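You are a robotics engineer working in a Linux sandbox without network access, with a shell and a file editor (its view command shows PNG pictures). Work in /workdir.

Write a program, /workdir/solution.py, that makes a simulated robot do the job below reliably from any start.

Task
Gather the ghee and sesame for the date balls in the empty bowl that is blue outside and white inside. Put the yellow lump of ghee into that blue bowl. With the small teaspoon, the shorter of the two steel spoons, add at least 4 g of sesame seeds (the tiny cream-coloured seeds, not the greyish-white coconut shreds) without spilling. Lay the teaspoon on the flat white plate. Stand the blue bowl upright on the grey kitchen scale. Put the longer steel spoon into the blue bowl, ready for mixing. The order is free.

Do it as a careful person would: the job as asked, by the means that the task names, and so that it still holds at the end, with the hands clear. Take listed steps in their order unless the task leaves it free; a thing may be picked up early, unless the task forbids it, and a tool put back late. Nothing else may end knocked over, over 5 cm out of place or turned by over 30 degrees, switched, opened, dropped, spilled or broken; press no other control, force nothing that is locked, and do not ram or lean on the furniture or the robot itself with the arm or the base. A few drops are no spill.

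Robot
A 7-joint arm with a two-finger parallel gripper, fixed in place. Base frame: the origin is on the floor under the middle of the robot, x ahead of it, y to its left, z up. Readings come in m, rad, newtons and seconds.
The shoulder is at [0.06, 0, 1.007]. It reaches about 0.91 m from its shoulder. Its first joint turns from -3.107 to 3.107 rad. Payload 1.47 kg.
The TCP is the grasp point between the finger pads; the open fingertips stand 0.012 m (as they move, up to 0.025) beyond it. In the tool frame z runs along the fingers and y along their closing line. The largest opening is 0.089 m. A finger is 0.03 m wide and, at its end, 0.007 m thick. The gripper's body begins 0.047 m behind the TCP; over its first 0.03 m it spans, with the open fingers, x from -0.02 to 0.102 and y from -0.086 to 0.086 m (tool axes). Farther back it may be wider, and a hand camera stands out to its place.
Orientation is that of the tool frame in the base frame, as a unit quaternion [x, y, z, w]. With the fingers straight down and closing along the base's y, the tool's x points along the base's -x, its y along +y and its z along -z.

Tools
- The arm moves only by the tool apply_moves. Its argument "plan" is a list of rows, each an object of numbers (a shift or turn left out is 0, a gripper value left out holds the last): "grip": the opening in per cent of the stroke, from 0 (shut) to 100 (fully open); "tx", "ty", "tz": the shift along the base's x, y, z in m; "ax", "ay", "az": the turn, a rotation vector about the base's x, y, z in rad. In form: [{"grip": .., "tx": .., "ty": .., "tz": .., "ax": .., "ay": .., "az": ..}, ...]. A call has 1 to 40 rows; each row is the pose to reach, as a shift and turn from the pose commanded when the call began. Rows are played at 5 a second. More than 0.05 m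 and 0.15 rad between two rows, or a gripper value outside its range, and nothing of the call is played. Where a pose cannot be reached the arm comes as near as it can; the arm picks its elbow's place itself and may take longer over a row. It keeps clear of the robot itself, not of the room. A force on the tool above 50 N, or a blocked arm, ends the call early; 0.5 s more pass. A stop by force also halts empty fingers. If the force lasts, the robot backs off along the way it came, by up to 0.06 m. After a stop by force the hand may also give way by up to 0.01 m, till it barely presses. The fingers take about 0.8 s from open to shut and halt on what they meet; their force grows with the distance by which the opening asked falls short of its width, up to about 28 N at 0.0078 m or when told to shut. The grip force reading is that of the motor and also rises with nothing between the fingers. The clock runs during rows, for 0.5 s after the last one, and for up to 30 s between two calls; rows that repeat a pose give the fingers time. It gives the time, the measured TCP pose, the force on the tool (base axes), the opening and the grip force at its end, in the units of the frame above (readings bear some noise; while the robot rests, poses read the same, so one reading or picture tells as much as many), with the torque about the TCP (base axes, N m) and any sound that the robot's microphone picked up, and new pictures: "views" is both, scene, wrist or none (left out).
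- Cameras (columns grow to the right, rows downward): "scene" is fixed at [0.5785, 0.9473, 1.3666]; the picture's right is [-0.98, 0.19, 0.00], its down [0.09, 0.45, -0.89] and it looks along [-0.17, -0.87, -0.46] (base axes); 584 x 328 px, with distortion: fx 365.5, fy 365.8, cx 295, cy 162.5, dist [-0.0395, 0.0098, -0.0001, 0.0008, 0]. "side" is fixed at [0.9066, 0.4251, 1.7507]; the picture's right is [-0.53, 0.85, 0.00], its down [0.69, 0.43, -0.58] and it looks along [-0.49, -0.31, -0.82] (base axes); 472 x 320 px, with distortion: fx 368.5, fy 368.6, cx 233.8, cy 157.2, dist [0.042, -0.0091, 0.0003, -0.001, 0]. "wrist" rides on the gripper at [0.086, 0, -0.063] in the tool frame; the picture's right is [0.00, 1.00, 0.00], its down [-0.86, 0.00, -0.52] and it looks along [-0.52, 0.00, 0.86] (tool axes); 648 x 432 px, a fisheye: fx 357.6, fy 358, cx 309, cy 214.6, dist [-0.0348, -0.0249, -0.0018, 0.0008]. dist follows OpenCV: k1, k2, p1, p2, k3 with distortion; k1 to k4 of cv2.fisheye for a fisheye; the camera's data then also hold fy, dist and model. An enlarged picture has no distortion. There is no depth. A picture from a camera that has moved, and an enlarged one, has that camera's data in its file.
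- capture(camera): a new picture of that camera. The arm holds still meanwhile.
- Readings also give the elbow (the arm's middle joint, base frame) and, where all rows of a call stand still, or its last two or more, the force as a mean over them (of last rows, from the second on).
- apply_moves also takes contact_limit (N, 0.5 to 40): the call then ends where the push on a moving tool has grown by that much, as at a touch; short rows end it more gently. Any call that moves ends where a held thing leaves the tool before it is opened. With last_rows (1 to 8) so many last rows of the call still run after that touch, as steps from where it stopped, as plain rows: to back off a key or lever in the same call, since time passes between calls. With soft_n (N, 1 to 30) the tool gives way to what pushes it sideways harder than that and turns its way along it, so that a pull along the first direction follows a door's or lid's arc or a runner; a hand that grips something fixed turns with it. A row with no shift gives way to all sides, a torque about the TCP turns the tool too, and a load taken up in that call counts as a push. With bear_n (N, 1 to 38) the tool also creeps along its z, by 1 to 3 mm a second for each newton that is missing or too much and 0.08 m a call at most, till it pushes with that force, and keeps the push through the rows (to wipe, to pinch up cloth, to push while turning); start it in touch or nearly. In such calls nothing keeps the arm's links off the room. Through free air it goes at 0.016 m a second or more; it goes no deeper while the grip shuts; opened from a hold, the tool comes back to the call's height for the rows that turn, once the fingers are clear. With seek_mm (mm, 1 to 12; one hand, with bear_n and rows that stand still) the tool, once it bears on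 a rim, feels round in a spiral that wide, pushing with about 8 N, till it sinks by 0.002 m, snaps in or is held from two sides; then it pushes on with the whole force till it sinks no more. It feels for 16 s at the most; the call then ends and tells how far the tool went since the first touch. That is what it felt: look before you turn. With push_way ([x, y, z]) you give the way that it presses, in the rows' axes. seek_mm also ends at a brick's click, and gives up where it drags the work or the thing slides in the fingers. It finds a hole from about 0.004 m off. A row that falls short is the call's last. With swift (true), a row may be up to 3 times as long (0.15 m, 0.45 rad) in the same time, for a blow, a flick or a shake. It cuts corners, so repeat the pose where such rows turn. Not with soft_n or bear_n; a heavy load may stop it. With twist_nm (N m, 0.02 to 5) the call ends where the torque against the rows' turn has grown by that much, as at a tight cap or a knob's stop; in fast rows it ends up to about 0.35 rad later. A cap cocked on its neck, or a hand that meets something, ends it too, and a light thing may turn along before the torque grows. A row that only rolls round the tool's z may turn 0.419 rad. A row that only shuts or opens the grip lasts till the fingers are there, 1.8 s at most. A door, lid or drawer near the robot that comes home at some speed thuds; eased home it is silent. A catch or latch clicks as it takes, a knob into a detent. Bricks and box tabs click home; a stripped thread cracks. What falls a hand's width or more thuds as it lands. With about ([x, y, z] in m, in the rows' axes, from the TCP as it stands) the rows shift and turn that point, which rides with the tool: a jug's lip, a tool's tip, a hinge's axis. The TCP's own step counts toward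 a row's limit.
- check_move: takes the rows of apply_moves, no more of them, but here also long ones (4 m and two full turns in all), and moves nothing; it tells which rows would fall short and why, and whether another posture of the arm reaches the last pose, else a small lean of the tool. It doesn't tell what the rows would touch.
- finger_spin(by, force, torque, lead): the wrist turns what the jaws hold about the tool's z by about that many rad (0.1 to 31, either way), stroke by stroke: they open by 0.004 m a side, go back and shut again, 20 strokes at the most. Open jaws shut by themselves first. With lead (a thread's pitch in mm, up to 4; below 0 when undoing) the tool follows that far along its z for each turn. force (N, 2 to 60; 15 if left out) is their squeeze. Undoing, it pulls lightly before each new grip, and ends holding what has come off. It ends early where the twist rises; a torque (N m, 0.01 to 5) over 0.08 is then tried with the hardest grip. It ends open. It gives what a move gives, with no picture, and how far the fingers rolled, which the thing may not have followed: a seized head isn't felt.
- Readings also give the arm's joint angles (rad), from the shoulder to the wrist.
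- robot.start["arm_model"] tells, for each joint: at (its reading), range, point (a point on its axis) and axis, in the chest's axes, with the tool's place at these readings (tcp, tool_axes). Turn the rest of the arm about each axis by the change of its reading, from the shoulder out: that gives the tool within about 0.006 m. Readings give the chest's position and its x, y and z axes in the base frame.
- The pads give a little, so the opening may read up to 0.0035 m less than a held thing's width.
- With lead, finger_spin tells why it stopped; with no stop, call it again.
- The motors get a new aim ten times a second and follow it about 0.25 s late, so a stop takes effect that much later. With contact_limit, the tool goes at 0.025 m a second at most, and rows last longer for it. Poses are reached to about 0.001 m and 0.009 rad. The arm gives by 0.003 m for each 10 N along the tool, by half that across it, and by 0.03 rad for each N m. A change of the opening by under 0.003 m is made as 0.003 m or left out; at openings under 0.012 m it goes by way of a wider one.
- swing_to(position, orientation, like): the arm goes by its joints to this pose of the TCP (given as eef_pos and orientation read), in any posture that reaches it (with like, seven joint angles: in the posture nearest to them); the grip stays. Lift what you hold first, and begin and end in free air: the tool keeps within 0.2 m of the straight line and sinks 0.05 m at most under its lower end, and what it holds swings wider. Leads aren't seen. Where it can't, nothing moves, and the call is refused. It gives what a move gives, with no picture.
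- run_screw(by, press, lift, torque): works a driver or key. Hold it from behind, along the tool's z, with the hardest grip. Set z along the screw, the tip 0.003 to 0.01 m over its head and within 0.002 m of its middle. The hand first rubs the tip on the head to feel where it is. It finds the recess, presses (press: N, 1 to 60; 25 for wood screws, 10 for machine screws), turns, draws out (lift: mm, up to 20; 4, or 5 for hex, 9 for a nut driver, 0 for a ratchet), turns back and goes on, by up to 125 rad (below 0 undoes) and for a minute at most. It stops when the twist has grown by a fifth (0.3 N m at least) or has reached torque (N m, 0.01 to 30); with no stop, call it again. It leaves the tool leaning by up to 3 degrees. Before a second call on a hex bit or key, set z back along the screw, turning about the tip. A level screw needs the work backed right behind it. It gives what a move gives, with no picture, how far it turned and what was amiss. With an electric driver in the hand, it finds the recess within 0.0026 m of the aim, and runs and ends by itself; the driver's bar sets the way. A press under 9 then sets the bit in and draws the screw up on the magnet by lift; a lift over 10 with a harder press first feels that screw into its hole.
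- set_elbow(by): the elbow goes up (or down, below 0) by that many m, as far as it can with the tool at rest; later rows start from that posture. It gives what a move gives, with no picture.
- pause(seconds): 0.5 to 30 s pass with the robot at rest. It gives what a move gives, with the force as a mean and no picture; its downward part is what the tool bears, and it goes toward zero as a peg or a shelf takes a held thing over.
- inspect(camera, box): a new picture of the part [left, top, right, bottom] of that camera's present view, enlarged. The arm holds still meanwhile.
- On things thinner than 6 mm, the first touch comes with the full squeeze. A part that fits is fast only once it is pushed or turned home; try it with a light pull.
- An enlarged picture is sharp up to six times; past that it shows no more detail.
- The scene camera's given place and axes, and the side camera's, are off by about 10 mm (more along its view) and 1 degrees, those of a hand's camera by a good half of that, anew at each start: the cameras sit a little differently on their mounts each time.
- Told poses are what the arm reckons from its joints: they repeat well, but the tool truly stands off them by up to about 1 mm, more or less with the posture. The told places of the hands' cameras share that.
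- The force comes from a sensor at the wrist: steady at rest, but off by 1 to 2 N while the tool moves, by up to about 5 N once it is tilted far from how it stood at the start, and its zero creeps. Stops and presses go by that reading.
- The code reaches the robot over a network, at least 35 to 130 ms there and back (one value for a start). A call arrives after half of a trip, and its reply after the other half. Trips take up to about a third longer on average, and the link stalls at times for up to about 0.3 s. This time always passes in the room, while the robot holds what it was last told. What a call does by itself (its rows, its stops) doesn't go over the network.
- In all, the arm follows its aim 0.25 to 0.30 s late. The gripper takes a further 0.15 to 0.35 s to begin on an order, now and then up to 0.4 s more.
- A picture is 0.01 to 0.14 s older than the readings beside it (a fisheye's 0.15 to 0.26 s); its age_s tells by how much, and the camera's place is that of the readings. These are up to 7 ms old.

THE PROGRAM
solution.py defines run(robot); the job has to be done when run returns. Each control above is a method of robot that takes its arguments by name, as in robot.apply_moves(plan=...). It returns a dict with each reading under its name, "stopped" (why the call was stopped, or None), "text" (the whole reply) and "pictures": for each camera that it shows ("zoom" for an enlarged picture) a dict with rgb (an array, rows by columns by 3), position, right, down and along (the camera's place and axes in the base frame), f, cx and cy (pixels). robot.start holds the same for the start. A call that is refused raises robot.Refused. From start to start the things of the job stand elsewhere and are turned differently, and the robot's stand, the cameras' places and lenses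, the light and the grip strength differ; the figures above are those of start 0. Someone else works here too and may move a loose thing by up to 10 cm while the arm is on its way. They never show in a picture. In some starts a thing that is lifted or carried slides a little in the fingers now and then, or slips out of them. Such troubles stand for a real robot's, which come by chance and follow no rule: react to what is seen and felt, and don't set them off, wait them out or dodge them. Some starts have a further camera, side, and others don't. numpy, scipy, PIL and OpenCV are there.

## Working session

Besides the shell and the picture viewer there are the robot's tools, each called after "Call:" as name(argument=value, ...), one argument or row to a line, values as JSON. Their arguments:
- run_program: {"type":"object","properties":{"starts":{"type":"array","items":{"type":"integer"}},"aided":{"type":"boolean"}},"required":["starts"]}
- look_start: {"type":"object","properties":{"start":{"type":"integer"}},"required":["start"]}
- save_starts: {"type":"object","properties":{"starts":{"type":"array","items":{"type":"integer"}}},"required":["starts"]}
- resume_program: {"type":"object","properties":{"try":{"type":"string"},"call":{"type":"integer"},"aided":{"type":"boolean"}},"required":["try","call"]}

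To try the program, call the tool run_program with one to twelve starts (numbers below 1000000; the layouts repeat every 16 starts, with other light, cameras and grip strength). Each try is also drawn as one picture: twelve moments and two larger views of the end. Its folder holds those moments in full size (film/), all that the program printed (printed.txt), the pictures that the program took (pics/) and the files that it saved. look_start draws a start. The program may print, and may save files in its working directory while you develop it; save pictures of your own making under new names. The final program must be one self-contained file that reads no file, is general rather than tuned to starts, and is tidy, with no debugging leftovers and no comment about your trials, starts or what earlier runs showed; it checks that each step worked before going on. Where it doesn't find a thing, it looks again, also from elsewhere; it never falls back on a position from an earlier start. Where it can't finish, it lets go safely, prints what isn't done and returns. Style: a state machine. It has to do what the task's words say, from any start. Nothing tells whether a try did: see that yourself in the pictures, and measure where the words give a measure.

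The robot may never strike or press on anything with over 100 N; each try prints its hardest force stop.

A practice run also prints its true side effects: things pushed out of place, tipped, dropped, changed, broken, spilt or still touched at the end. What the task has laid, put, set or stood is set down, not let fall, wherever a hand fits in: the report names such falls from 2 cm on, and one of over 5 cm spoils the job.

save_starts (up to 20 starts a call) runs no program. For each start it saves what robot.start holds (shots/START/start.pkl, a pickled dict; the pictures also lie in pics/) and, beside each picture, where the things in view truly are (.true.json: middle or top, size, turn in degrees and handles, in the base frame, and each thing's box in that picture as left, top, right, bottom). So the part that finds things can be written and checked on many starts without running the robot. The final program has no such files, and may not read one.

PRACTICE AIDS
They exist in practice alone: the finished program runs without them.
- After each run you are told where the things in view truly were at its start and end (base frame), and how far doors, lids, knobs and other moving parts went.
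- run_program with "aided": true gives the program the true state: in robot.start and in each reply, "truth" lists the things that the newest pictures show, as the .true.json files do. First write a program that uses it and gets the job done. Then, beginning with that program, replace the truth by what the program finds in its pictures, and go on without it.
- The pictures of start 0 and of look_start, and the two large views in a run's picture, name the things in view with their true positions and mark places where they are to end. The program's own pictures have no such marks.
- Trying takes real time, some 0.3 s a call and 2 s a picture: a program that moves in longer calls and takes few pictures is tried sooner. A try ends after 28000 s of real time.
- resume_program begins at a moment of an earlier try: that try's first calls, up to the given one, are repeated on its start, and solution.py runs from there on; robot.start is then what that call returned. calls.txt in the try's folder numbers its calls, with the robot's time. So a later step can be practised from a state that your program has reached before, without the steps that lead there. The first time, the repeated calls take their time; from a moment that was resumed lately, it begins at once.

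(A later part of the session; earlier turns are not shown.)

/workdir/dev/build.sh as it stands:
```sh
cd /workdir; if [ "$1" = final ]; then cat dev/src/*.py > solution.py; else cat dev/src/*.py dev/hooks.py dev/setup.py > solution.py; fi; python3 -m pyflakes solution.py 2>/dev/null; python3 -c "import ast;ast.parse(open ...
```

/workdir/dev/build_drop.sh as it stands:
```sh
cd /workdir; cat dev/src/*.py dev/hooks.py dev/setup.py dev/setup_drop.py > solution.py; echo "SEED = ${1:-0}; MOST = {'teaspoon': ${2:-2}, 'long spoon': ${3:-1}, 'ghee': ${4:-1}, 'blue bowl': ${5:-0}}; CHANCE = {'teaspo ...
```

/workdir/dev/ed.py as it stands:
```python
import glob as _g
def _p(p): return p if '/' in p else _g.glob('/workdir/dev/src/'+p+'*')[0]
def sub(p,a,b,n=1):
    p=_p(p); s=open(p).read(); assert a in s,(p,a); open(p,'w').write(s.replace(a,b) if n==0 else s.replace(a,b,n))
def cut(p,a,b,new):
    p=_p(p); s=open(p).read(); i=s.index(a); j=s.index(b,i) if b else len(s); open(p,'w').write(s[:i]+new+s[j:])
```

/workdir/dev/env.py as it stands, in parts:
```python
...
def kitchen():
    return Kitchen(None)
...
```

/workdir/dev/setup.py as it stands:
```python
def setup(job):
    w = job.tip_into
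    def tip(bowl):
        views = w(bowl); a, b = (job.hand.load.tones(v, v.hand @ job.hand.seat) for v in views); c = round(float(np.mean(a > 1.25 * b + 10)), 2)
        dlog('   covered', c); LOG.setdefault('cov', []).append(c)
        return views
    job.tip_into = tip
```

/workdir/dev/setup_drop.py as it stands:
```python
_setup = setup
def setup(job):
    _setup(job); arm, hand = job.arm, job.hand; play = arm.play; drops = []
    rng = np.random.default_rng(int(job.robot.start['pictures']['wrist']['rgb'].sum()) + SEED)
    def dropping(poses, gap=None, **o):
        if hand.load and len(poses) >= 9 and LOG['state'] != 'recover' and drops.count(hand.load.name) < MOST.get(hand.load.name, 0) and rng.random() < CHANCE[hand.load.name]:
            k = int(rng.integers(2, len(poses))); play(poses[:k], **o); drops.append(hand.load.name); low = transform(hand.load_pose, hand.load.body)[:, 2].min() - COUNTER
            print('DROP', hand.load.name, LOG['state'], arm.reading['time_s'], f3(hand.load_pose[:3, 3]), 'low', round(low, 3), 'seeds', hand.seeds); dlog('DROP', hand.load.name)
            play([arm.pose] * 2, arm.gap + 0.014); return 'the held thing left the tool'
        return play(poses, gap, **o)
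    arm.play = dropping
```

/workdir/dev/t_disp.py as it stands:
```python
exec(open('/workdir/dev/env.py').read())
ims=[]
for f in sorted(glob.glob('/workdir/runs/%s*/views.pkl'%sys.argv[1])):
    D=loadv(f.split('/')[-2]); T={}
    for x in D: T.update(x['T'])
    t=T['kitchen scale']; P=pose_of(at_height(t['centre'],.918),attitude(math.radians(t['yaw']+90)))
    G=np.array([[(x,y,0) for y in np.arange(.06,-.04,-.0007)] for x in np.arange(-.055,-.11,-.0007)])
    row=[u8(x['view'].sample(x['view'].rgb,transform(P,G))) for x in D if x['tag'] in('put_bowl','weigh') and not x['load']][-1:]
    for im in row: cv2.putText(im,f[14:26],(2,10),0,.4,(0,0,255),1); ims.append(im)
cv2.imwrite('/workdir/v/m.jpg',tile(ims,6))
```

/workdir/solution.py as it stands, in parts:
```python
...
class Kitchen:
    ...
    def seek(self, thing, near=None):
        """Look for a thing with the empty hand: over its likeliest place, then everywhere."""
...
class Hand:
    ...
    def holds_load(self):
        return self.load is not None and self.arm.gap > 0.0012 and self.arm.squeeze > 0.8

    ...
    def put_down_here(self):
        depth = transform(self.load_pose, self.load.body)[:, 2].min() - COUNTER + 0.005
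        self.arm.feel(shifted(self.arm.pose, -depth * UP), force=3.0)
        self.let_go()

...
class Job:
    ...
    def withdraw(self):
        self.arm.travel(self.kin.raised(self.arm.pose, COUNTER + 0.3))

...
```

```bash
cd /workdir; grep -A30 "TROUBLE stopped" runs/035_start205/log.txt | tail -20 | cut -c1-150; grep -h "sight teaspoon" runs/035*/log.txt runs/03[34]*/log.txt | grep -o "tilt.*" | sort | uniq -c; bash dev/build_drop.sh 7 2 1 1
```

```text
   apply_moves 6 t 124.2 p [0.514, 0.45, 1.004] F [-0.3, -0.4, 0.1] gap 0.0887 gf 0.0 q7 -0.328 q3 0.009 
   pic 13 capture
   sight teaspoon (0.71, [0.517, 0.451, 0.9]) err [-0.001, 0.001, -0.0] yaw -117/-116.0 tilt 14/18
   apply_moves 2 t 127.2 p [0.514, 0.45, 1.004] F [-0.1, 0.0, 0.1] gap 0.0 gf 19.9 q7 -0.326 q3 0.009 
   apply_moves 11 t 130.0 p [0.546, 0.508, 0.953] F [-0.3, 0.2, 0.1] gap 0.0 gf 19.5 q7 -0.302 q3 0.024 
   apply_moves 8 t 132.2 p [0.545, 0.508, 0.93] F [-0.4, -0.1, 0.6] gap 0.0 gf 20.8 q7 -0.295 q3 0.024 stopped in row 8: the force on the tool changed
   apply_moves 8 t 134.4 p [0.546, 0.508, 1.002] F [0.0, 0.0, -0.3] gap 0.0 gf 19.1 q7 -0.284 q3 0.031 
   apply_moves 5 t 136.2 p [0.515, 0.476, 1.09] F [0.3, 0.1, 0.0] gap 0.0 gf 19.5 q7 -0.279 q3 0.038 
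   swing_to 0 t 137.3 p [0.503, 0.455, 1.09] F [-0.3, 0.0, -0.4] gap 0.0 gf 19.7 q7 -0.283 q3 0.012 
   apply_moves 6 t 139.1 p [0.504, 0.455, 1.005] F [-0.2, 0.2, 0.3] gap 0.0887 gf 0.0 q7 -0.258 q3 0.019 
   pic 14 capture
   sight teaspoon (0.7, [0.519, 0.452, 0.9]) err [-0.0, 0.002, 0.0] yaw -116/-116.0 tilt 0/0
   apply_moves 2 t 141.7 p [0.504, 0.455, 1.005] F [-0.2, -0.1, 0.3] gap 0.0217 gf 0.2 q7 -0.258 q3 0.019 
   apply_moves 4 t 143.2 p [0.518, 0.452, 0.99] F [-0.1, -0.3, 0.2] gap 0.0217 gf 0.1 q7 -0.365 q3 0.051 
   apply_moves 16 t 147.2 p [0.523, 0.46, 0.928] F [-0.2, 0.1, 0.6] gap 0.0217 gf 0.5 q7 -0.36 q3 0.054 stopped in row 16: the force on the tool chang
   apply_moves 2 t 148.8 p [0.523, 0.46, 0.928] F [0.0, 0.4, 0.1] gap 0.0072 gf 25.3 q7 -0.36 q3 0.054 
   apply_moves 6 t 150.8 p [0.522, 0.46, 0.956] F [-0.1, -0.1, -0.2] gap 0.0072 gf 25.7 q7 -0.356 q3 0.058 
   pic 15 capture
   track True 0.74 moved [0.0, -0.0, 0.0] [-0.001, 0.074, 0.015] angles [3.124, 0.077, -0.004] err [0.0, 0.002, -0.001] yaw -115/-116.0 tilt 4/2
lay_teaspoon 150.8
     42 tilt 0/0
      1 tilt 0/13
      1 tilt 0/18
      2 tilt 0/2
     16 tilt 0/5
     14 tilt 14/13
     11 tilt 14/18
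```

Call:
run_program(
  starts=[129,130,131,132],
  aided=true,
)

```text
start 129: the program ran to its end; ended at 445 s after 211 calls; force stops 0; side effects: ghee was dropped, not set down; ghee lump was let fall 9 cm into its place; picture: runs/036_start129/film.png
truly, at the start (base frame, m): ghee lump middle [0.319, 0.318, 0.919]; cereal bowl middle [0.477, 0.097, 0.934], turned 140.0 degrees; teaspoon middle [0.523, 0.477, 0.907], turned -138.0 degrees; sesame bowl middle [0.688, 0.213, 0.925], turned -45.0 degrees; side plate middle [0.318, 0.318, 0.91], turned -45.0 degrees; kitchen scale pan top [0.425, 0.597, 0.918], turned -41.0 degrees; spoon middle [0.723, -0.074, 0.909], turned 33.0 degrees
truly, at the end (base frame, m): ghee lump middle [0.423, 0.585, 0.941]; cereal bowl middle [0.425, 0.597, 0.952], turned -175.0 degrees; teaspoon middle [0.318, 0.317, 0.913], turned 142.0 degrees; sesame bowl middle [0.688, 0.213, 0.925], turned -45.0 degrees; side plate middle [0.318, 0.318, 0.91], turned -45.0 degrees; kitchen scale pan top [0.425, 0.597, 0.918], turned -41.0 degrees; spoon middle [0.442, 0.626, 0.978], turned -121.0 degrees; kitchen scale middle [0.414, 0.583, 0.909], turned -41.0 degrees; kitchen scale tare button middle [0.399, 0.482, 0.919], slid to -0.0 (shut 0.0, open 0.002); grinder lid middle [0.658, 0.785, 1.093], turned -45.0 degrees; pulse key middle [0.595, 0.722, 0.931], slid to -0.0 (shut 0.0, open 0.002); grinder jug middle [0.673, 0.77, 1.029], turned -45.0 degrees; pistachio bowl middle [0.632, 0.413, 0.925], turned -45.0 degrees; walnut piece middle [0.575, 0.319, 0.932], turned -18.0 degrees; walnut piece middle [0.615, 0.34, 0.931], turned -45.0 degrees; walnut piece middle [0.603, 0.327, 0.927], turned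 -46.0 degrees
truly, parts that move: kitchen scale tare button slides from 0 (shut) to 2 (open) mm: -0 at the start, -0 to -0 on the way, -0 at the end; pulse key slides from 0 (shut) to 2 (open) mm: -0 at the start, -0 to -0 on the way, -0 at the end; top left island unit drawer slides from 0 (shut) to 475 (open) mm: 0 at the start, 0 to 0 on the way, 0 at the end; hob minus key slides from 0 (shut) to 2 (open) mm: -0 at the start, -0 to -0 on the way, -0 at the end; hob plus key slides from 0 (shut) to 2 (open) mm: -0 at the start, -0 to -0 on the way, -0 at the end; hob power key slides from 0 (shut) to 2 (open) mm: -0 at the start, -0 to -0 on the way, -0 at the end
DROP ghee put_ghee 77.7 [0.506, 0.145, 0.993] low 0.093 seeds False
Trouble in put_ghee: the held thing left the tool
DROP teaspoon lay_teaspoon 103.6 [0.511, 0.468, 0.929] low 0.029 seeds False
Trouble in lay_teaspoon: the held thing left the tool
DROP teaspoon scoop 212.4 [0.715, 0.139, 0.998] low 0.06 seeds True
Trouble in scoop: the held thing left the tool
The job is done.
tries [2, 4, 1, 1] scoops 3 seeds 6.0 [0.83, 0.9] t 445.3

start 130: the program ran to its end; ended at 579 s after 273 calls; force stops 0; side effects: none; picture: runs/036_start130/film.png
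truly, at the start (base frame, m): ghee lump middle [0.319, 0.318, 0.919]; cereal bowl middle [0.407, 0.13, 0.934], turned -127.0 degrees; teaspoon middle [0.502, 0.484, 0.907], turned -124.0 degrees; sesame bowl middle [0.688, 0.213, 0.925], turned -45.0 degrees; side plate middle [0.318, 0.318, 0.91], turned -45.0 degrees; kitchen scale pan top [0.425, 0.597, 0.918], turned -41.0 degrees; spoon middle [0.549, -0.012, 0.909], turned -128.0 degrees
truly, at the end (base frame, m): ghee lump middle [0.436, 0.606, 0.939]; cereal bowl middle [0.424, 0.596, 0.952], turned -94.0 degrees; teaspoon middle [0.32, 0.32, 0.913], turned 145.0 degrees; sesame bowl middle [0.688, 0.213, 0.925], turned -45.0 degrees; side plate middle [0.318, 0.318, 0.91], turned -45.0 degrees; kitchen scale pan top [0.425, 0.597, 0.918], turned -41.0 degrees; spoon middle [0.447, 0.632, 0.975], turned -123.0 degrees; kitchen scale middle [0.413, 0.584, 0.909], turned -41.0 degrees; kitchen scale tare button middle [0.399, 0.483, 0.919], slid to -0.0 (shut 0.0, open 0.002); grinder lid middle [0.657, 0.785, 1.093], turned -45.0 degrees; pulse key middle [0.594, 0.722, 0.931], slid to -0.0 (shut 0.0, open 0.002); grinder jug middle [0.673, 0.77, 1.029], turned -45.0 degrees; pistachio bowl middle [0.631, 0.413, 0.925], turned -45.0 degrees; walnut piece middle [0.575, 0.319, 0.932], turned -18.0 degrees; walnut piece middle [0.614, 0.34, 0.931], turned -45.0 degrees; walnut piece middle [0.603, 0.328, 0.927], turned -46.0 degrees
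truly, parts that move: kitchen scale tare button slides from 0 (shut) to 2 (open) mm: -0 at the start, -0 to -0 on the way, -0 at the end; pulse key slides from 0 (shut) to 2 (open) mm: -0 at the start, -0 to -0 on the way, -0 at the end; top left island unit drawer slides from 0 (shut) to 475 (open) mm: 0 at the start, 0 to 0 on the way, 0 at the end
DROP teaspoon scoop 180.9 [0.454, 0.319, 0.95] low 0.046 seeds False
Trouble in scoop: the held thing left the tool
Trouble in take_teaspoon: the fingers missed the teaspoon
DROP teaspoon pour 304.3 [0.426, 0.194, 0.989] low 0.084 seeds True
Trouble in pour: the held thing left the tool
The job is done.
tries [1, 5, 1, 1] scoops 4 seeds 6.8 [0.83, 0.5, 0.74, 0.69] t 579.0

start 131: the program ran to its end; ended at 571 s after 275 calls; force stops 0; side effects: none; picture: runs/036_start131/film.png
truly, at the start (base frame, m): ghee lump middle [0.284, 0.283, 0.919]; cereal bowl middle [0.416, 0.095, 0.934], turned 11.0 degrees; teaspoon middle [0.479, 0.458, 0.907], turned -143.0 degrees; sesame bowl middle [0.653, 0.178, 0.925], turned -45.0 degrees; side plate middle [0.283, 0.283, 0.91], turned -45.0 degrees; kitchen scale pan top [0.39, 0.562, 0.918], turned -41.0 degrees; spoon middle [0.64, -0.044, 0.909], turned -117.0 degrees; kitchen scale tare button middle [0.363, 0.447, 0.919], slid to -0.0 (shut 0.0, open 0.002); walnut piece middle [0.539, 0.284, 0.932], turned -19.0 degrees; walnut piece middle [0.544, 0.268, 0.929], turned -42.0 degrees; walnut piece middle [0.543, 0.24, 0.93], turned -34.0 degrees
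truly, at the end (base frame, m): ghee lump middle [0.398, 0.577, 0.94]; cereal bowl middle [0.388, 0.56, 0.952], turned 55.0 degrees; teaspoon middle [0.283, 0.283, 0.913], turned 143.0 degrees; sesame bowl middle [0.653, 0.178, 0.925], turned -45.0 degrees; side plate middle [0.283, 0.283, 0.91], turned -45.0 degrees; kitchen scale pan top [0.39, 0.562, 0.918], turned -41.0 degrees; spoon middle [0.41, 0.598, 0.975], turned -121.0 degrees; kitchen scale middle [0.378, 0.548, 0.909], turned -41.0 degrees; kitchen scale tare button middle [0.363, 0.447, 0.919], slid to -0.0 (shut 0.0, open 0.002); grinder lid middle [0.622, 0.75, 1.093], turned -45.0 degrees; pulse key middle [0.559, 0.687, 0.931], slid to -0.0 (shut 0.0, open 0.002); pistachio bowl middle [0.596, 0.378, 0.925], turned -45.0 degrees; grinder jug middle [0.637, 0.735, 1.029], turned -45.0 degrees; walnut piece middle [0.539, 0.284, 0.932], turned -18.0 degrees; walnut piece middle [0.579, 0.305, 0.931], turned -45.0 degrees; walnut piece middle [0.568, 0.292, 0.927], turned -46.0 degrees
truly, parts that move: kitchen scale tare button slides from 0 (shut) to 2 (open) mm: -0 at the start, -0 to -0 on the way, -0 at the end; pulse key slides from 0 (shut) to 2 (open) mm: -0 at the start, -0 to -0 on the way, -0 at the end
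DROP ghee put_ghee 75.6 [0.467, 0.243, 0.93] low 0.03 seeds False
Trouble in put_ghee: the held thing left the tool
DROP teaspoon scoop 179.9 [0.501, 0.214, 0.973] low 0.072 seeds False
Trouble in scoop: the held thing left the tool
DROP teaspoon scoop 261.8 [0.538, 0.122, 0.962] low 0.061 seeds False
Trouble in scoop: the held thing left the tool
DROP long spoon put_long_spoon 437.4 [0.428, 0.32, 0.945] low 0.046 seeds False
Trouble in put_long_spoon: the held thing left the tool
The job is done.
tries [2, 4, 1, 2] scoops 2 seeds 6.5 [0.89, 0.91] t 570.7

start 132: the program ran to its end; ended at 554 s after 248 calls; force stops 0; side effects: none; picture: runs/036_start132/film.png
truly, at the start (base frame, m): ghee lump middle [0.284, 0.354, 0.919]; cereal bowl middle [0.445, 0.154, 0.934], turned 151.0 degrees; teaspoon middle [0.493, 0.512, 0.907], turned 52.0 degrees; sesame bowl middle [0.653, 0.249, 0.925], turned -45.0 degrees; side plate middle [0.283, 0.354, 0.91], turned -45.0 degrees; kitchen scale pan top [0.39, 0.632, 0.918], turned -41.0 degrees; spoon middle [0.592, 0.017, 0.909], turned 148.0 degrees
truly, at the end (base frame, m): ghee lump middle [0.398, 0.643, 0.939]; cereal bowl middle [0.388, 0.631, 0.952], turned -167.0 degrees; teaspoon middle [0.283, 0.351, 0.913], turned 150.0 degrees; sesame bowl middle [0.654, 0.248, 0.925], turned -49.0 degrees; side plate middle [0.283, 0.354, 0.91], turned -45.0 degrees; kitchen scale pan top [0.39, 0.632, 0.918], turned -41.0 degrees; spoon middle [0.407, 0.667, 0.975], turned -117.0 degrees; kitchen scale middle [0.378, 0.619, 0.909], turned -41.0 degrees; kitchen scale tare button middle [0.363, 0.518, 0.919], slid to -0.0 (shut 0.0, open 0.002); grinder lid middle [0.622, 0.821, 1.093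], turned -45.0 degrees; pulse key middle [0.559, 0.758, 0.931], slid to -0.0 (shut 0.0, open 0.002); grinder jug middle [0.637, 0.805, 1.029], turned -45.0 degrees; pistachio bowl middle [0.596, 0.449, 0.925], turned -45.0 degrees; walnut piece middle [0.539, 0.354, 0.932], turned -19.0 degrees; walnut piece middle [0.579, 0.375, 0.931], turned -45.0 degrees; walnut piece middle [0.568, 0.363, 0.927], turned -46.0 degrees
truly, parts that move: kitchen scale tare button slides from 0 (shut) to 2 (open) mm: -0 at the start, -0 to -0 on the way, -0 at the end; pulse key slides from 0 (shut) to 2 (open) mm: -0 at the start, -0 to -0 on the way, -0 at the end
DROP teaspoon scoop 155.7 [0.67, 0.19, 0.98] low 0.067 seeds True
Trouble in scoop: the held thing left the tool
DROP teaspoon take_teaspoon 239.4 [0.662, 0.148, 0.938] low 0.039 seeds False
Trouble in take_teaspoon: the held thing left the tool
DROP long spoon put_long_spoon 476.1 [0.438, 0.221, 0.939] low 0.04 seeds False
Trouble in put_long_spoon: the held thing left the tool
The job is done.
tries [1, 3, 1, 2] scoops 4 seeds 7.3 [0.74, 0.72, 0.86] t 553.8
```

```bash
cd /workdir; ls runs | tail -12; rm -rf dev/src_v7; cp -r dev/src dev/src_v7; python dev/t_disp.py '03[56]'; grep -n "TROUBLE\|DROP\|tumbled\|covered" runs/036_start130/log.txt runs/036_start132/log.txt runs/036_start131/log.txt | cut -c1-190
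```

```text
033_start120
034_start120
035_start125
035_start126
035_start127
035_start128
035_start203
035_start205
036_start129
036_start130
036_start131
036_start132
runs/036_start130/log.txt:133:   covered 0.83
runs/036_start130/log.txt:136:DROP teaspoon
runs/036_start130/log.txt:138:TROUBLE the held thing left the tool
runs/036_start130/log.txt:170:TROUBLE the fingers missed the teaspoon
runs/036_start130/log.txt:218:DROP teaspoon
runs/036_start130/log.txt:220:TROUBLE the held thing left the tool
runs/036_start130/log.txt:236:   tumbled 0.5 [0.424, 0.196, 0.957] [-1.1, 0.543, -0.17] err [-0.001, 0.003, 0.0] yaw -63/-63.0 tilt 32/32 at [0.426, 0.194, 0.9]
runs/036_start130/log.txt:255:   tumbled 0.44 [0.429, 0.198, 0.955] [-1.028, 0.496, 0.294] err [0.002, 0.003, -0.002] yaw -59/-63.0 tilt 33/32 at [0.424, 0.196, 0.957]
runs/036_start130/log.txt:272:   covered 0.5
runs/036_start130/log.txt:292:   covered 0.74
runs/036_start130/log.txt:312:   covered 0.69
runs/036_start132/log.txt:103:   covered 0.74
runs/036_start132/log.txt:110:DROP teaspoon
runs/036_start132/log.txt:112:TROUBLE the held thing left the tool
runs/036_start132/log.txt:128:   tumbled 0.63 [0.675, 0.179, 0.937] [1.834, -0.025, -0.12] err [-0.003, -0.0, -0.001] yaw 105/105.0 tilt 7/2 at [0.67, 0.19, 0.9]
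runs/036_start132/log.txt:147:   tumbled 0.64 [0.675, 0.179, 0.936] [1.84, -0.007, -0.084] err [-0.002, -0.0, -0.002] yaw 105/105.0 tilt 5/3 at [0.675, 0.179, 0.937]
runs/036_start132/log.txt:155:DROP teaspoon
runs/036_start132/log.txt:157:TROUBLE the held thing left the tool
runs/036_start132/log.txt:174:   tumbled 0.62 [0.657, 0.178, 0.938] [1.772, 0.005, 0.027] err [-0.003, 0.0, -0.0] yaw 102/101.0 tilt 2/4 at [0.662, 0.149, 0.9]
runs/036_start132/log.txt:193:   tumbled 0.63 [0.658, 0.177, 0.937] [1.764, -0.016, -0.055] err [-0.001, -0.001, -0.001] yaw 101/101.0 tilt 3/4 at [0.657, 0.178, 0.938]
runs/036_start132/log.txt:222:   covered 0.72
runs/036_start132/log.txt:242:   covered 0.86
runs/036_start132/log.txt:297:DROP long spoon
runs/036_start132/log.txt:299:TROUBLE the held thing left the tool
runs/036_start131/log.txt:62:DROP ghee
runs/036_start131/log.txt:64:TROUBLE the held thing left the tool
runs/036_start131/log.txt:143:DROP teaspoon
runs/036_start131/log.txt:145:TROUBLE the held thing left the tool
runs/036_start131/log.txt:161:   tumbled 0.71 [0.528, 0.184, 0.901] [1.75, -0.021, -0.055] err [-0.001, -0.001, 0.001] yaw 100/101.0 tilt 3/5 at [0.501, 0.214, 0.9]
runs/036_start131/log.txt:180:   tumbled 0.7 [0.528, 0.184, 0.9] [1.756, -0.042, -0.01] err [-0.001, -0.001, -0.0] yaw 101/101.0 tilt 2/5 at [0.528, 0.186, 0.902]
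runs/036_start131/log.txt:192:DROP teaspoon
runs/036_start131/log.txt:194:TROUBLE the held thing left the tool
runs/036_start131/log.txt:234:   covered 0.89
runs/036_start131/log.txt:254:   covered 0.91
runs/036_start131/log.txt:309:DROP long spoon
runs/036_start131/log.txt:311:TROUBLE the held thing left the tool
runs/036_start131/log.txt:328:   tumbled 0.73 [0.434, 0.335, 0.9] [-2.1, -0.021, 0.047] err [-0.0, 0.001, -0.0] yaw -120/-121.0 tilt 3/4 at [0.428, 0.32, 0.9]
runs/036_start131/log.txt:359:   tumbled 0.75 [0.434, 0.335, 0.9] [-2.101, -0.017, 0.038] err [-0.0, 0.001, 0.0] yaw -120/-121.0 tilt 2/4 at [0.434, 0.335, 0.9]
```

View /workdir/v/m.jpg

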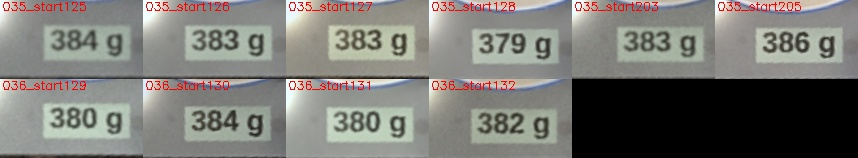

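```bash
cd /workdir; bash dev/build.sh final; python - <<'EOF'
import ast,re,collections
s=open('solution.py').read(); t=ast.parse(s); words=collections.Counter(re.findall(r'\w+',s))
names=set()
for n in ast.walk(t):
    if isinstance(n,(ast.FunctionDef,ast.ClassDef)): names.add(n.name)
    if isinstance(n,ast.Name) and isinstance(n.ctx,ast.Store): names.add(n.id)
    if isinstance(n,ast.Attribute) and isinstance(n.ctx,ast.Store): names.add(n.attr)
    if isinstance(n,ast.alias): names.add(n.asname or n.name)
print('once only:',[n for n in names if words[n]<2])
for f in ast.walk(t):
    if isinstance(f,ast.FunctionDef):
        used={n.id for n in ast.walk(f) if isinstance(n,ast.Name) and isinstance(n.ctx,ast.Load)}
        st={n.id for n in ast.walk(f) if isinstance(n,ast.Name) and isinstance(n.ctx,ast.Store)}|{a.arg for a in f.args.args}
        u=st-used-{'_','self'}
        if u: print(f.name,u)
print(max(map(len,s.splitlines())),len(s.splitlines()))
EOF
grep -n -i "open(\|pickle\|truth\|debug\|trial\|imwrite\|sleep\|pause" solution.py; grep -n "print(" solution.py; sed -n '/^class Job/,/the ghee$/p' solution.py
```

```text
once only: []
looks_right {'score'}
looks_right {'score'}
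looks_right {'score'}
100 1793
1423:                print(f"Trouble in {state.__name__}: {trouble}")
1429:        print("Not done: " + "; ".join(missing) if missing else "The job is done.")
class Job:
    """The state machine. A state is a method that does one step and returns the next state."""

    TRIES = 8
    SEEDS_WANTED = 5.5
    HEAPED_SPOONFUL = 4.0
    PINCH_GAP = 0.022

    # Places of the teaspoon's tip: along its heading from the bowl's middle, height over the
    # bowl's foot, and the spoon's dip and roll in degrees.
    DIP = ((0.024, 0.078, -4, 0), (-0.018, 0.062, 40, 0), (-0.018, 0.046, 40, 0))
    DIG = ((0.002, 0.026, 38, 0), (0.018, 0.022, 30, 0), (0.028, 0.030, 22, 0),
           (0.028, 0.042, 13, 0), (0.024, 0.060, 3, 0))
    SHED = ((0.020, 0.066, 10, 0), (0.020, 0.076, 0, 8), (0.020, 0.076, 0, -8),
            (0.020, 0.085, -6, 0))
    POUR = ((0.015, 0.105, -6, 0), (0.020, 0.058, 35, 0), (0.000, 0.062, 65, 0))

    def __init__(self, robot):
        self.robot = robot
        self.arm = Arm(robot)
        self.kin = self.arm.kin
        self.eye = Eye(self.arm)
        self.kitchen = Kitchen(self.eye)
        self.hand = Hand(self.arm, self.eye, self.kitchen)
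        self.goals = {GHEE: self.take_ghee, SESAME: self.take_teaspoon,
                      TEASPOON: self.take_teaspoon, BOWL: self.take_bowl,
                      LONG_SPOON: self.take_long_spoon}
        self.goal, self.done, self.tries, self.troubles = None, set(), Counter(), []
        self.seeds_poured, self.scoops = 0.0, 0

    def run(self):
        state = self.survey
        while state:
            try:
                state = state()
            except (Trouble, self.robot.Refused) as trouble:
                print(f"Trouble in {state.__name__}: {trouble}")
                self.troubles.append(state)
                if state == self.give_up:
                    break
                state = self.give_up if self.troubles[-4:] == [self.recover] * 4 else self.recover
        missing = [goal for goal in self.goals if goal not in self.done]
        print("Not done: " + "; ".join(missing) if missing else "The job is done.")

    # -------- choosing and recovering

    def survey(self):
        self.kitchen.survey()
        return self.choose

    def choose(self):
        for goal, state in self.goals.items():
            if goal not in self.done and self.tries[goal] < self.TRIES:
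                self.goal = goal
                self.tries[goal] += 1
                return state
        return self.review

    def achieve(self):
        self.done.add(self.goal)
        return self.choose

    def review(self):
        """Look once more at what has been set down; what no longer holds is done again."""
        for goal, holds in ((TEASPOON, self.teaspoon_on_plate), (BOWL, self.bowl_on_scale),
                            (LONG_SPOON, self.long_spoon_in_bowl)):
            if goal in self.done:
                self.done.remove(goal)
                if not holds():
                    return self.choose
                self.done.add(goal)
        return self.withdraw

    def recover(self):
        """With the load still in hand try the step again, else put it back and start afresh."""
        hand, failed = self.hand, self.troubles[-1]
        if not hand.holds_load():
            lost, below = hand.load, hand.load and at_height(hand.load_pose[:3, 3], COUNTER)
            hand.come_free()
            if lost:
                lost.pose = None
                self.kitchen.seek(lost, below)
            return self.choose
        if self.troubles[-2:] == [self.recover] * 2:
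            hand.put_down_here()
            return self.choose
        self.arm.move(self.kin.raised(self.arm.pose, self.arm.position[2] + 0.03), speed=0.06)
        carrying = (self.put_ghee, self.scoop, self.pour, self.lay_teaspoon, self.put_bowl,
                    self.put_long_spoon)
        if failed in carrying and self.troubles.count(failed) % 3 and self.kitchen.knows_places():
            return failed
        if hand.seeds and self.kitchen.sesame.pose is not None:
            self.tip_into(self.kitchen.sesame)
        hand.put_back()
        return self.choose

    def give_up(self):
        if self.hand.holds_load():
            self.hand.put_down_here()
        return self.withdraw()

    def withdraw(self):
        self.arm.travel(self.kin.raised(self.arm.pose, COUNTER + 0.3))

    # -------- the ghee
```

```bash
cd /workdir; python - <<'EOF'
exec(open('dev/ed.py').read())
sub('80','''    TRIES = 8
''','''    TRIES = 8
    MOST_TROUBLES = 45
''')
sub('80','''                state = self.give_up if self.troubles[-4:] == [self.recover] * 4 else self.recover
''','''                stuck = (self.troubles[-4:] == [self.recover] * 4
                         or len(self.troubles) > self.MOST_TROUBLES)
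                state = self.give_up if stuck else self.recover
''')
sub('80','''                self.kitchen.seek(lost, below)
            return self.choose
''','''                self.kitchen.seek(lost, below)
            return failed if self.troubles == [self.survey] else self.choose
''')
sub('80','''        if self.hand.holds_load():
            self.hand.put_down_here()
        return self.withdraw()''','''        """Set down what is held, without letting it fall, and leave."""
        if self.hand.holds_load():
            self.hand.put_down_here()
        return self.withdraw()''')
EOF
bash dev/build.sh final; awk 'length>100' solution.py; md5sum solution.py; rm -rf dev/src_v8; cp -r dev/src dev/src_v8
```

```text
1d91be9836e62360397c4b5548623209  solution.py
```

Call:
run_program(
  starts=[3006,4119,5032,6057,7146,8171],
)

```text
start 3006: the program ran to its end; ended at 298 s after 140 calls; force stops 0; side effects: none; picture: runs/037_start3006/film.png
truly, at the start (base frame, m): ghee lump middle [0.248, 0.318, 0.919]; cereal bowl middle [0.383, 0.137, 0.934], turned -135.0 degrees; teaspoon middle [0.503, 0.493, 0.907], turned 46.0 degrees; sesame bowl middle [0.617, 0.213, 0.925], turned -45.0 degrees; side plate middle [0.247, 0.318, 0.91], turned -45.0 degrees; kitchen scale pan top [0.355, 0.597, 0.918], turned -41.0 degrees; spoon middle [0.595, -0.061, 0.909], turned 146.0 degrees; walnut half middle [0.527, 0.271, 0.93], turned -54.0 degrees; walnut piece middle [0.546, 0.262, 0.927], turned -21.0 degrees
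truly, at the end (base frame, m): ghee lump middle [0.36, 0.613, 0.94]; cereal bowl middle [0.355, 0.597, 0.952], turned -72.0 degrees; teaspoon middle [0.248, 0.32, 0.913], turned 151.0 degrees; sesame bowl middle [0.617, 0.213, 0.925], turned -45.0 degrees; side plate middle [0.247, 0.318, 0.91], turned -45.0 degrees; kitchen scale pan top [0.355, 0.597, 0.918], turned -41.0 degrees; spoon middle [0.374, 0.637, 0.975], turned -116.0 degrees; kitchen scale middle [0.343, 0.584, 0.909], turned -41.0 degrees; kitchen scale tare button middle [0.328, 0.483, 0.919], slid to -0.0 (shut 0.0, open 0.002); grinder lid middle [0.587, 0.785, 1.093], turned -45.0 degrees; pulse key middle [0.524, 0.722, 0.931], slid to -0.0 (shut 0.0, open 0.002); grinder jug middle [0.602, 0.77, 1.029], turned -45.0 degrees; pistachio bowl middle [0.561, 0.413, 0.925], turned -45.0 degrees; walnut piece middle [0.504, 0.319, 0.932], turned -19.0 degrees; walnut piece middle [0.544, 0.34, 0.931], turned -45.0 degrees; walnut piece middle [0.532, 0.328, 0.927], turned -46.0 degrees
truly, parts that move: kitchen scale tare button slides from 0 (shut) to 2 (open) mm: -0 at the start, -0 to -0 on the way, -0 at the end; pulse key slides from 0 (shut) to 2 (open) mm: -0 at the start, -0 to -0 on the way, -0 at the end
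The job is done.

start 4119: the program ran to its end; ended at 381 s after 189 calls; force stops 0; side effects: none; picture: runs/037_start4119/film.png
truly, at the start (base frame, m): ghee lump middle [0.248, 0.318, 0.919]; cereal bowl middle [0.357, 0.091, 0.934], turned -33.0 degrees; teaspoon middle [0.429, 0.439, 0.907], turned -127.0 degrees; sesame bowl middle [0.617, 0.213, 0.925], turned -45.0 degrees; side plate middle [0.247, 0.318, 0.91], turned -45.0 degrees; kitchen scale pan top [0.355, 0.597, 0.918], turned -41.0 degrees; spoon middle [0.605, -0.012, 0.909], turned -84.0 degrees
truly, at the end (base frame, m): ghee lump middle [0.352, 0.615, 0.94]; cereal bowl middle [0.353, 0.598, 0.952], turned 60.0 degrees; teaspoon middle [0.247, 0.318, 0.913], turned -32.0 degrees; sesame bowl middle [0.617, 0.213, 0.925], turned -45.0 degrees; side plate middle [0.247, 0.318, 0.91], turned -45.0 degrees; kitchen scale pan top [0.355, 0.597, 0.918], turned -41.0 degrees; spoon middle [0.355, 0.641, 0.975], turned -93.0 degrees; kitchen scale middle [0.343, 0.583, 0.909], turned -41.0 degrees; kitchen scale tare button middle [0.328, 0.483, 0.919], slid to -0.0 (shut 0.0, open 0.002); grinder lid middle [0.587, 0.785, 1.093], turned -45.0 degrees; pulse key middle [0.524, 0.722, 0.931], slid to -0.0 (shut 0.0, open 0.002); grinder jug middle [0.602, 0.77, 1.029], turned -45.0 degrees; pistachio bowl middle [0.561, 0.413, 0.925], turned -45.0 degrees; walnut piece middle [0.504, 0.319, 0.932], turned -19.0 degrees; walnut piece middle [0.513, 0.324, 0.925], turned -43.0 degrees; walnut piece middle [0.544, 0.34, 0.931], turned -45.0 degrees
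truly, parts that move: kitchen scale tare button slides from 0 (shut) to 2 (open) mm: -0 at the start, -0 to -0 on the way, -0 at the end; pulse key slides from 0 (shut) to 2 (open) mm: -0 at the start, -0 to -0 on the way, -0 at the end
Trouble in take_long_spoon: the fingers met something on their way down
The job is done.

start 5032: the program ran to its end; ended at 304 s after 144 calls; force stops 0; side effects: none; picture: runs/037_start5032/film.png
truly, at the start (base frame, m): ghee lump middle [0.284, 0.354, 0.919]; cereal bowl middle [0.419, 0.151, 0.934], turned -91.0 degrees; teaspoon middle [0.427, 0.477, 0.907], turned 37.0 degrees; sesame bowl middle [0.653, 0.249, 0.925], turned -45.0 degrees; side plate middle [0.283, 0.354, 0.91], turned -45.0 degrees; kitchen scale pan top [0.39, 0.632, 0.918], turned -41.0 degrees; spoon middle [0.724, 0.036, 0.909], turned 164.0 degrees
truly, at the end (base frame, m): ghee lump middle [0.403, 0.647, 0.942]; cereal bowl middle [0.391, 0.631, 0.952], turned -53.0 degrees; teaspoon middle [0.283, 0.352, 0.913], turned 149.0 degrees; sesame bowl middle [0.653, 0.249, 0.925], turned -45.0 degrees; side plate middle [0.283, 0.354, 0.91], turned -45.0 degrees; kitchen scale pan top [0.39, 0.632, 0.918], turned -41.0 degrees; spoon middle [0.412, 0.668, 0.975], turned -118.0 degrees; kitchen scale middle [0.378, 0.619, 0.909], turned -41.0 degrees; kitchen scale tare button middle [0.363, 0.518, 0.919], slid to -0.0 (shut 0.0, open 0.002); grinder lid middle [0.622, 0.821, 1.093], turned -45.0 degrees; pulse key middle [0.559, 0.758, 0.931], slid to -0.0 (shut 0.0, open 0.002); grinder jug middle [0.637, 0.805, 1.029], turned -45.0 degrees; pistachio bowl middle [0.596, 0.449, 0.925], turned -45.0 degrees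; walnut piece middle [0.539, 0.354, 0.932], turned -19.0 degrees; walnut piece middle [0.579, 0.375, 0.931], turned -45.0 degrees; walnut piece middle [0.568, 0.363, 0.927], turned -46.0 degrees
truly, parts that move: kitchen scale tare button slides from 0 (shut) to 2 (open) mm: -0 at the start, -0 to -0 on the way, -0 at the end; pulse key slides from 0 (shut) to 2 (open) mm: -0 at the start, -0 to -0 on the way, -0 at the end
The job is done.

start 6057: the program ran to its end; ended at 359 s after 205 calls; force stops 0; side effects: none; picture: runs/037_start6057/film.png
truly, at the start (base frame, m): ghee lump middle [0.319, 0.318, 0.919]; cereal bowl middle [0.41, 0.106, 0.934], turned 28.0 degrees; teaspoon middle [0.534, 0.453, 0.907], turned -140.0 degrees; sesame bowl middle [0.688, 0.213, 0.925], turned -45.0 degrees; side plate middle [0.318, 0.318, 0.91], turned -45.0 degrees; kitchen scale pan top [0.425, 0.597, 0.918], turned -41.0 degrees; spoon middle [0.677, 0.021, 0.909], turned -76.0 degrees; kitchen scale tare button middle [0.399, 0.483, 0.919], slid to -0.0 (shut 0.0, open 0.002); kitchen scale middle [0.413, 0.584, 0.909], turned -41.0 degrees; walnut piece middle [0.575, 0.319, 0.932], turned -19.0 degrees; walnut piece middle [0.579, 0.303, 0.929], turned -42.0 degrees; walnut piece middle [0.592, 0.318, 0.927], turned -20.0 degrees; walnut half middle [0.596, 0.29, 0.933], turned -46.0 degrees; walnut piece middle [0.603, 0.328, 0.927], turned -46.0 degrees; walnut half middle [0.597, 0.271, 0.93], turned -54.0 degrees; walnut piece middle [0.614, 0.34, 0.931], turned -45.0 degrees
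truly, at the end (base frame, m): ghee lump middle [0.434, 0.606, 0.939]; cereal bowl middle [0.423, 0.594, 0.952], turned 69.0 degrees; teaspoon middle [0.583, 0.489, 0.907], turned -138.0 degrees; sesame bowl middle [0.688, 0.213, 0.925], turned -45.0 degrees; side plate middle [0.318, 0.318, 0.91], turned -45.0 degrees; kitchen scale pan top [0.425, 0.597, 0.918], turned -41.0 degrees; spoon middle [0.445, 0.63, 0.975], turned -122.0 degrees; kitchen scale middle [0.413, 0.584, 0.909], turned -41.0 degrees; kitchen scale tare button middle [0.399, 0.483, 0.919], slid to -0.0 (shut 0.0, open 0.002); grinder lid middle [0.657, 0.785, 1.093], turned -45.0 degrees; pulse key middle [0.594, 0.722, 0.931], slid to -0.0 (shut 0.0, open 0.002); pistachio bowl middle [0.631, 0.413, 0.925], turned -45.0 degrees; grinder jug middle [0.673, 0.77, 1.029], turned -45.0 degrees; walnut piece middle [0.575, 0.319, 0.932], turned -19.0 degrees; walnut piece middle [0.614, 0.34, 0.931], turned -45.0 degrees; walnut piece middle [0.603, 0.328, 0.927], turned -46.0 degrees
truly, parts that move: kitchen scale tare button slides from 0 (shut) to 2 (open) mm: -0 at the start, -0 to -0 on the way, -0 at the end; pulse key slides from 0 (shut) to 2 (open) mm: -0 at the start, -0 to -0 on the way, -0 at the end
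Trouble in take_teaspoon: the teaspoon does not sit well between the fingers
Trouble in take_teaspoon: the place is out of reach
Trouble in take_teaspoon: the place is out of reach
Trouble in take_teaspoon: the place is out of reach
Trouble in take_teaspoon: the place is out of reach
Trouble in take_teaspoon: the place is out of reach
Trouble in take_teaspoon: the place is out of reach
Trouble in take_teaspoon: the place is out of reach
Trouble in take_teaspoon: the place is out of reach
Trouble in take_teaspoon: the place is out of reach
Trouble in take_teaspoon: the place is out of reach
Trouble in take_teaspoon: the place is out of reach
Trouble in take_teaspoon: the place is out of reach
Trouble in take_teaspoon: the place is out of reach
Trouble in take_teaspoon: the place is out of reach
Trouble in take_teaspoon: the place is out of reach
Not done: the sesame in the blue bowl; the teaspoon on the plate

start 7146: the program ran to its end; ended at 298 s after 140 calls; force stops 0; side effects: none; picture: runs/037_start7146/film.png
truly, at the start (base frame, m): ghee lump middle [0.284, 0.283, 0.919]; cereal bowl middle [0.496, 0.089, 0.934], turned 49.0 degrees; teaspoon middle [0.518, 0.482, 0.907], turned 38.0 degrees; sesame bowl middle [0.653, 0.178, 0.925], turned -45.0 degrees; side plate middle [0.283, 0.283, 0.91], turned -45.0 degrees; kitchen scale pan top [0.39, 0.562, 0.918], turned -41.0 degrees; spoon middle [0.673, -0.028, 0.909], turned 157.0 degrees
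truly, at the end (base frame, m): ghee lump middle [0.403, 0.568, 0.94]; cereal bowl middle [0.389, 0.56, 0.952], turned 90.0 degrees; teaspoon middle [0.282, 0.283, 0.913], turned 143.0 degrees; sesame bowl middle [0.653, 0.178, 0.925], turned -45.0 degrees; side plate middle [0.283, 0.283, 0.91], turned -45.0 degrees; kitchen scale pan top [0.39, 0.562, 0.918], turned -41.0 degrees; spoon middle [0.411, 0.598, 0.975], turned -121.0 degrees; kitchen scale middle [0.378, 0.548, 0.909], turned -41.0 degrees; kitchen scale tare button middle [0.363, 0.447, 0.919], slid to -0.0 (shut 0.0, open 0.002); grinder lid middle [0.622, 0.75, 1.093], turned -45.0 degrees; pulse key middle [0.559, 0.687, 0.931], slid to -0.0 (shut 0.0, open 0.002); pistachio bowl middle [0.596, 0.378, 0.925], turned -45.0 degrees; grinder jug middle [0.637, 0.734, 1.029], turned -45.0 degrees; walnut piece middle [0.54, 0.284, 0.932], turned -19.0 degrees; walnut piece middle [0.579, 0.304, 0.931], turned -45.0 degrees; walnut piece middle [0.568, 0.292, 0.927], turned -46.0 degrees
truly, parts that move: kitchen scale tare button slides from 0 (shut) to 2 (open) mm: -0 at the start, -0 to -0 on the way, -0 at the end; pulse key slides from 0 (shut) to 2 (open) mm: -0 at the start, -0 to -0 on the way, -0 at the end
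The job is done.

start 8171: the program ran to its end; ended at 371 s after 180 calls; force stops 0; side effects: none; picture: runs/037_start8171/film.png
truly, at the start (base frame, m): ghee lump middle [0.284, 0.354, 0.919]; cereal bowl middle [0.511, 0.125, 0.934], turned 140.0 degrees; teaspoon middle [0.449, 0.499, 0.907], turned 49.0 degrees; sesame bowl middle [0.653, 0.249, 0.925], turned -45.0 degrees; side plate middle [0.283, 0.354, 0.91], turned -45.0 degrees; kitchen scale pan top [0.39, 0.632, 0.918], turned -41.0 degrees; spoon middle [0.67, 0.007, 0.909], turned 149.0 degrees; walnut half middle [0.562, 0.307, 0.93], turned -54.0 degrees; walnut piece middle [0.544, 0.338, 0.929], turned -42.0 degrees; walnut half middle [0.561, 0.325, 0.933], turned -46.0 degrees; walnut piece middle [0.539, 0.354, 0.932], turned -19.0 degrees; walnut half middle [0.585, 0.316, 0.932], turned -54.0 degrees
truly, at the end (base frame, m): ghee lump middle [0.396, 0.65, 0.943]; cereal bowl middle [0.389, 0.632, 0.952], turned -179.0 degrees; teaspoon middle [0.283, 0.355, 0.913], turned 149.0 degrees; sesame bowl middle [0.653, 0.249, 0.925], turned -45.0 degrees; side plate middle [0.283, 0.354, 0.91], turned -45.0 degrees; kitchen scale pan top [0.39, 0.632, 0.918], turned -41.0 degrees; spoon middle [0.406, 0.668, 0.975], turned -118.0 degrees; kitchen scale middle [0.378, 0.619, 0.909], turned -41.0 degrees; kitchen scale tare button middle [0.363, 0.518, 0.919], slid to -0.0 (shut 0.0, open 0.002); grinder lid middle [0.622, 0.821, 1.093], turned -45.0 degrees; pulse key middle [0.559, 0.758, 0.931], slid to -0.0 (shut 0.0, open 0.002); grinder jug middle [0.637, 0.805, 1.029], turned -45.0 degrees; pistachio bowl middle [0.596, 0.449, 0.925], turned -45.0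 degrees; walnut piece middle [0.539, 0.354, 0.932], turned -19.0 degrees; walnut piece middle [0.579, 0.375, 0.931], turned -45.0 degrees; walnut piece middle [0.568, 0.363, 0.927], turned -46.0 degrees
truly, parts that move: kitchen scale tare button slides from 0 (shut) to 2 (open) mm: -0 at the start, -0 to -0 on the way, -0 at the end; pulse key slides from 0 (shut) to 2 (open) mm: -0 at the start, -0 to -0 on the way, -0 at the end
Trouble in take_ghee: the ghee did not come up
The job is done.
```

```bash
cd /workdir; cat dev/t_plan.py; python - <<'EOF'
import cv2,glob,numpy as np
F=sorted(glob.glob('/workdir/runs/037_start6057/pics/*_wrist.png')); print([f[-13:-10] for f in F])
ims=[]
for f in F[10:16]:
    im=cv2.resize(cv2.imread(f)[0:432,80:560],None,fx=.8,fy=.8,interpolation=cv2.INTER_AREA); cv2.putText(im,f[-13:-10],(2,12),0,.45,(0,255,255),1); ims.append(im)
cv2.imwrite('/workdir/v/m.jpg',np.vstack([np.hstack(ims[:3]),np.hstack(ims[3:])]))
EOF
sed -n 44,85p runs/037_start6057/calls.txt | tr '\n' ';'
```

```text
exec(open('/workdir/dev/env.py').read())
import json
def job_for(n):
    class R: start=pickle.load(open(f'/workdir/shots/{n}/start.pkl','rb')); Refused=KeyError
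    j=Job(R); k=j.kitchen; T={}
    for f in glob.glob(f'/workdir/shots/{n}/pics/*.true.json'):
        d=json.load(open(f)); T.update({t['name']:t for t in (d if isinstance(d,list) else d.get('things',d))})
    T={**json.load(open('/workdir/dev/layouts.json')).get(str(n%16),{}),**T}
    P=lambda n,z:pose_of(at_height(T[n]['centre'],T[n]['centre'][2]-z),attitude(math.radians((T[n].get('yaw') or 0)+90*('scale' in n))))
    for t,n,z in ((k.plate,'side plate',.01),(k.bowl,'cereal bowl',.034),(k.scale,'kitchen scale',.009),(k.sesame,'sesame bowl',.025),(k.ghee,'ghee lump',.014),(k.teaspoon,'teaspoon',.007),(k.long_spoon,'spoon',.009)):
        if n in T: t.pose=P(n,z)
    if k.sesame.pose is not None: k.other_bowls=[SmallBowl('o',pose_of(k.sesame.position+d,np.eye(3))) for d in ([-.077,.087,0],[-.057,.2,0],[.113,-.03,0],[.035,.273,0])]
    return j
def put(j,pose,gap): j.arm.reading=dict(j.arm.reading,eef_pos=pose[:3,3],orientation=Rotation.from_matrix(pose[:3,:3]).as_quat(),finger_gap=gap)
if __name__=='__main__' and len(sys.argv)>1:
  for n in range(16):
    j=job_for(n); k=j.kitchen; h=j.hand; sp=k.teaspoon
    if k.sesame.pose is None: print(n,'no sesame'); continue
    sp.pose=pose_of(k.plate.position+.005*UP,attitude(j.kin.azimuth(k.plate.position)+1.6))
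    g=[p for hs,pitch,price,p in j.spoon_grasps(sp) if hs and pitch==.15 and price==0][0][-1]; put(j,g,.0075); h.load=sp; h.seat=inverse(g)@sp.pose; out=[]; base=k.sesame.pose
    for d in (0,.04,.07,.1):
        k.sesame.pose=shifted(base,d*heading(j.kin.azimuth(base[:3,3])-1.0))
        try: p=j.scooping_path(); L=p[0]@h.seat; out.append((round(wrap(bearing(L[:3,0])-j.kin.azimuth(k.sesame.position)),1),round(math.asin(L[2,1]),2),round(float(min(k.clearance(transform(q,hand_points(.0075)),[k.sesame]) for q in p)),3)))
        except Trouble: out.append(None)
    print(n,round(apart(base[:3,3],j.kin.shoulder),3),out)
['000', '003', '007', '010', '016', '021', '024', '028', '033', '049', '059', '063', '071', '083', '090', '094', '098', '102', '106', '110', '114', '118', '122', '126', '130', '134', '138', '142', '146', '150', '154', '158', '162', '166', '170', '173', '178', '181', '185', '189', '193', '201', '209', '210', '213', '220', '222', '231', '234', '237']
44 93.4 s apply_moves;45 95.3 s swing_to;46 97.3 s apply_moves;47 97.4 s capture;48 100.9 s swing_to;49 103.5 s apply_moves;50 103.6 s capture;51 106.5 s apply_moves;52 107.9 s apply_moves;53 111.8 s apply_moves;54 113.4 s apply_moves;55 115.3 s apply_moves;56 115.4 s capture;57 118.0 s apply_moves;58 119.8 s apply_moves;59 121.5 s apply_moves;60 123.4 s apply_moves;61 124.8 s apply_moves;62 126.9 s apply_moves;63 128.7 s apply_moves;64 129.8 s swing_to;65 131.7 s apply_moves;66 131.8 s capture;67 133.8 s apply_moves;68 135.0 s apply_moves;69 136.7 s apply_moves;70 138.1 s swing_to;71 139.6 s apply_moves;72 139.9 s capture;73 143.0 s swing_to;74 144.4 s apply_moves;75 144.6 s capture;76 146.6 s apply_moves;77 148.2 s swing_to;78 149.7 s apply_moves;79 149.8 s capture;80 152.7 s swing_to;81 154.2 s apply_moves;82 154.3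 s capture;83 156.3 s apply_moves;84 158.0 s swing_to;85 159.6 s apply_moves;
```

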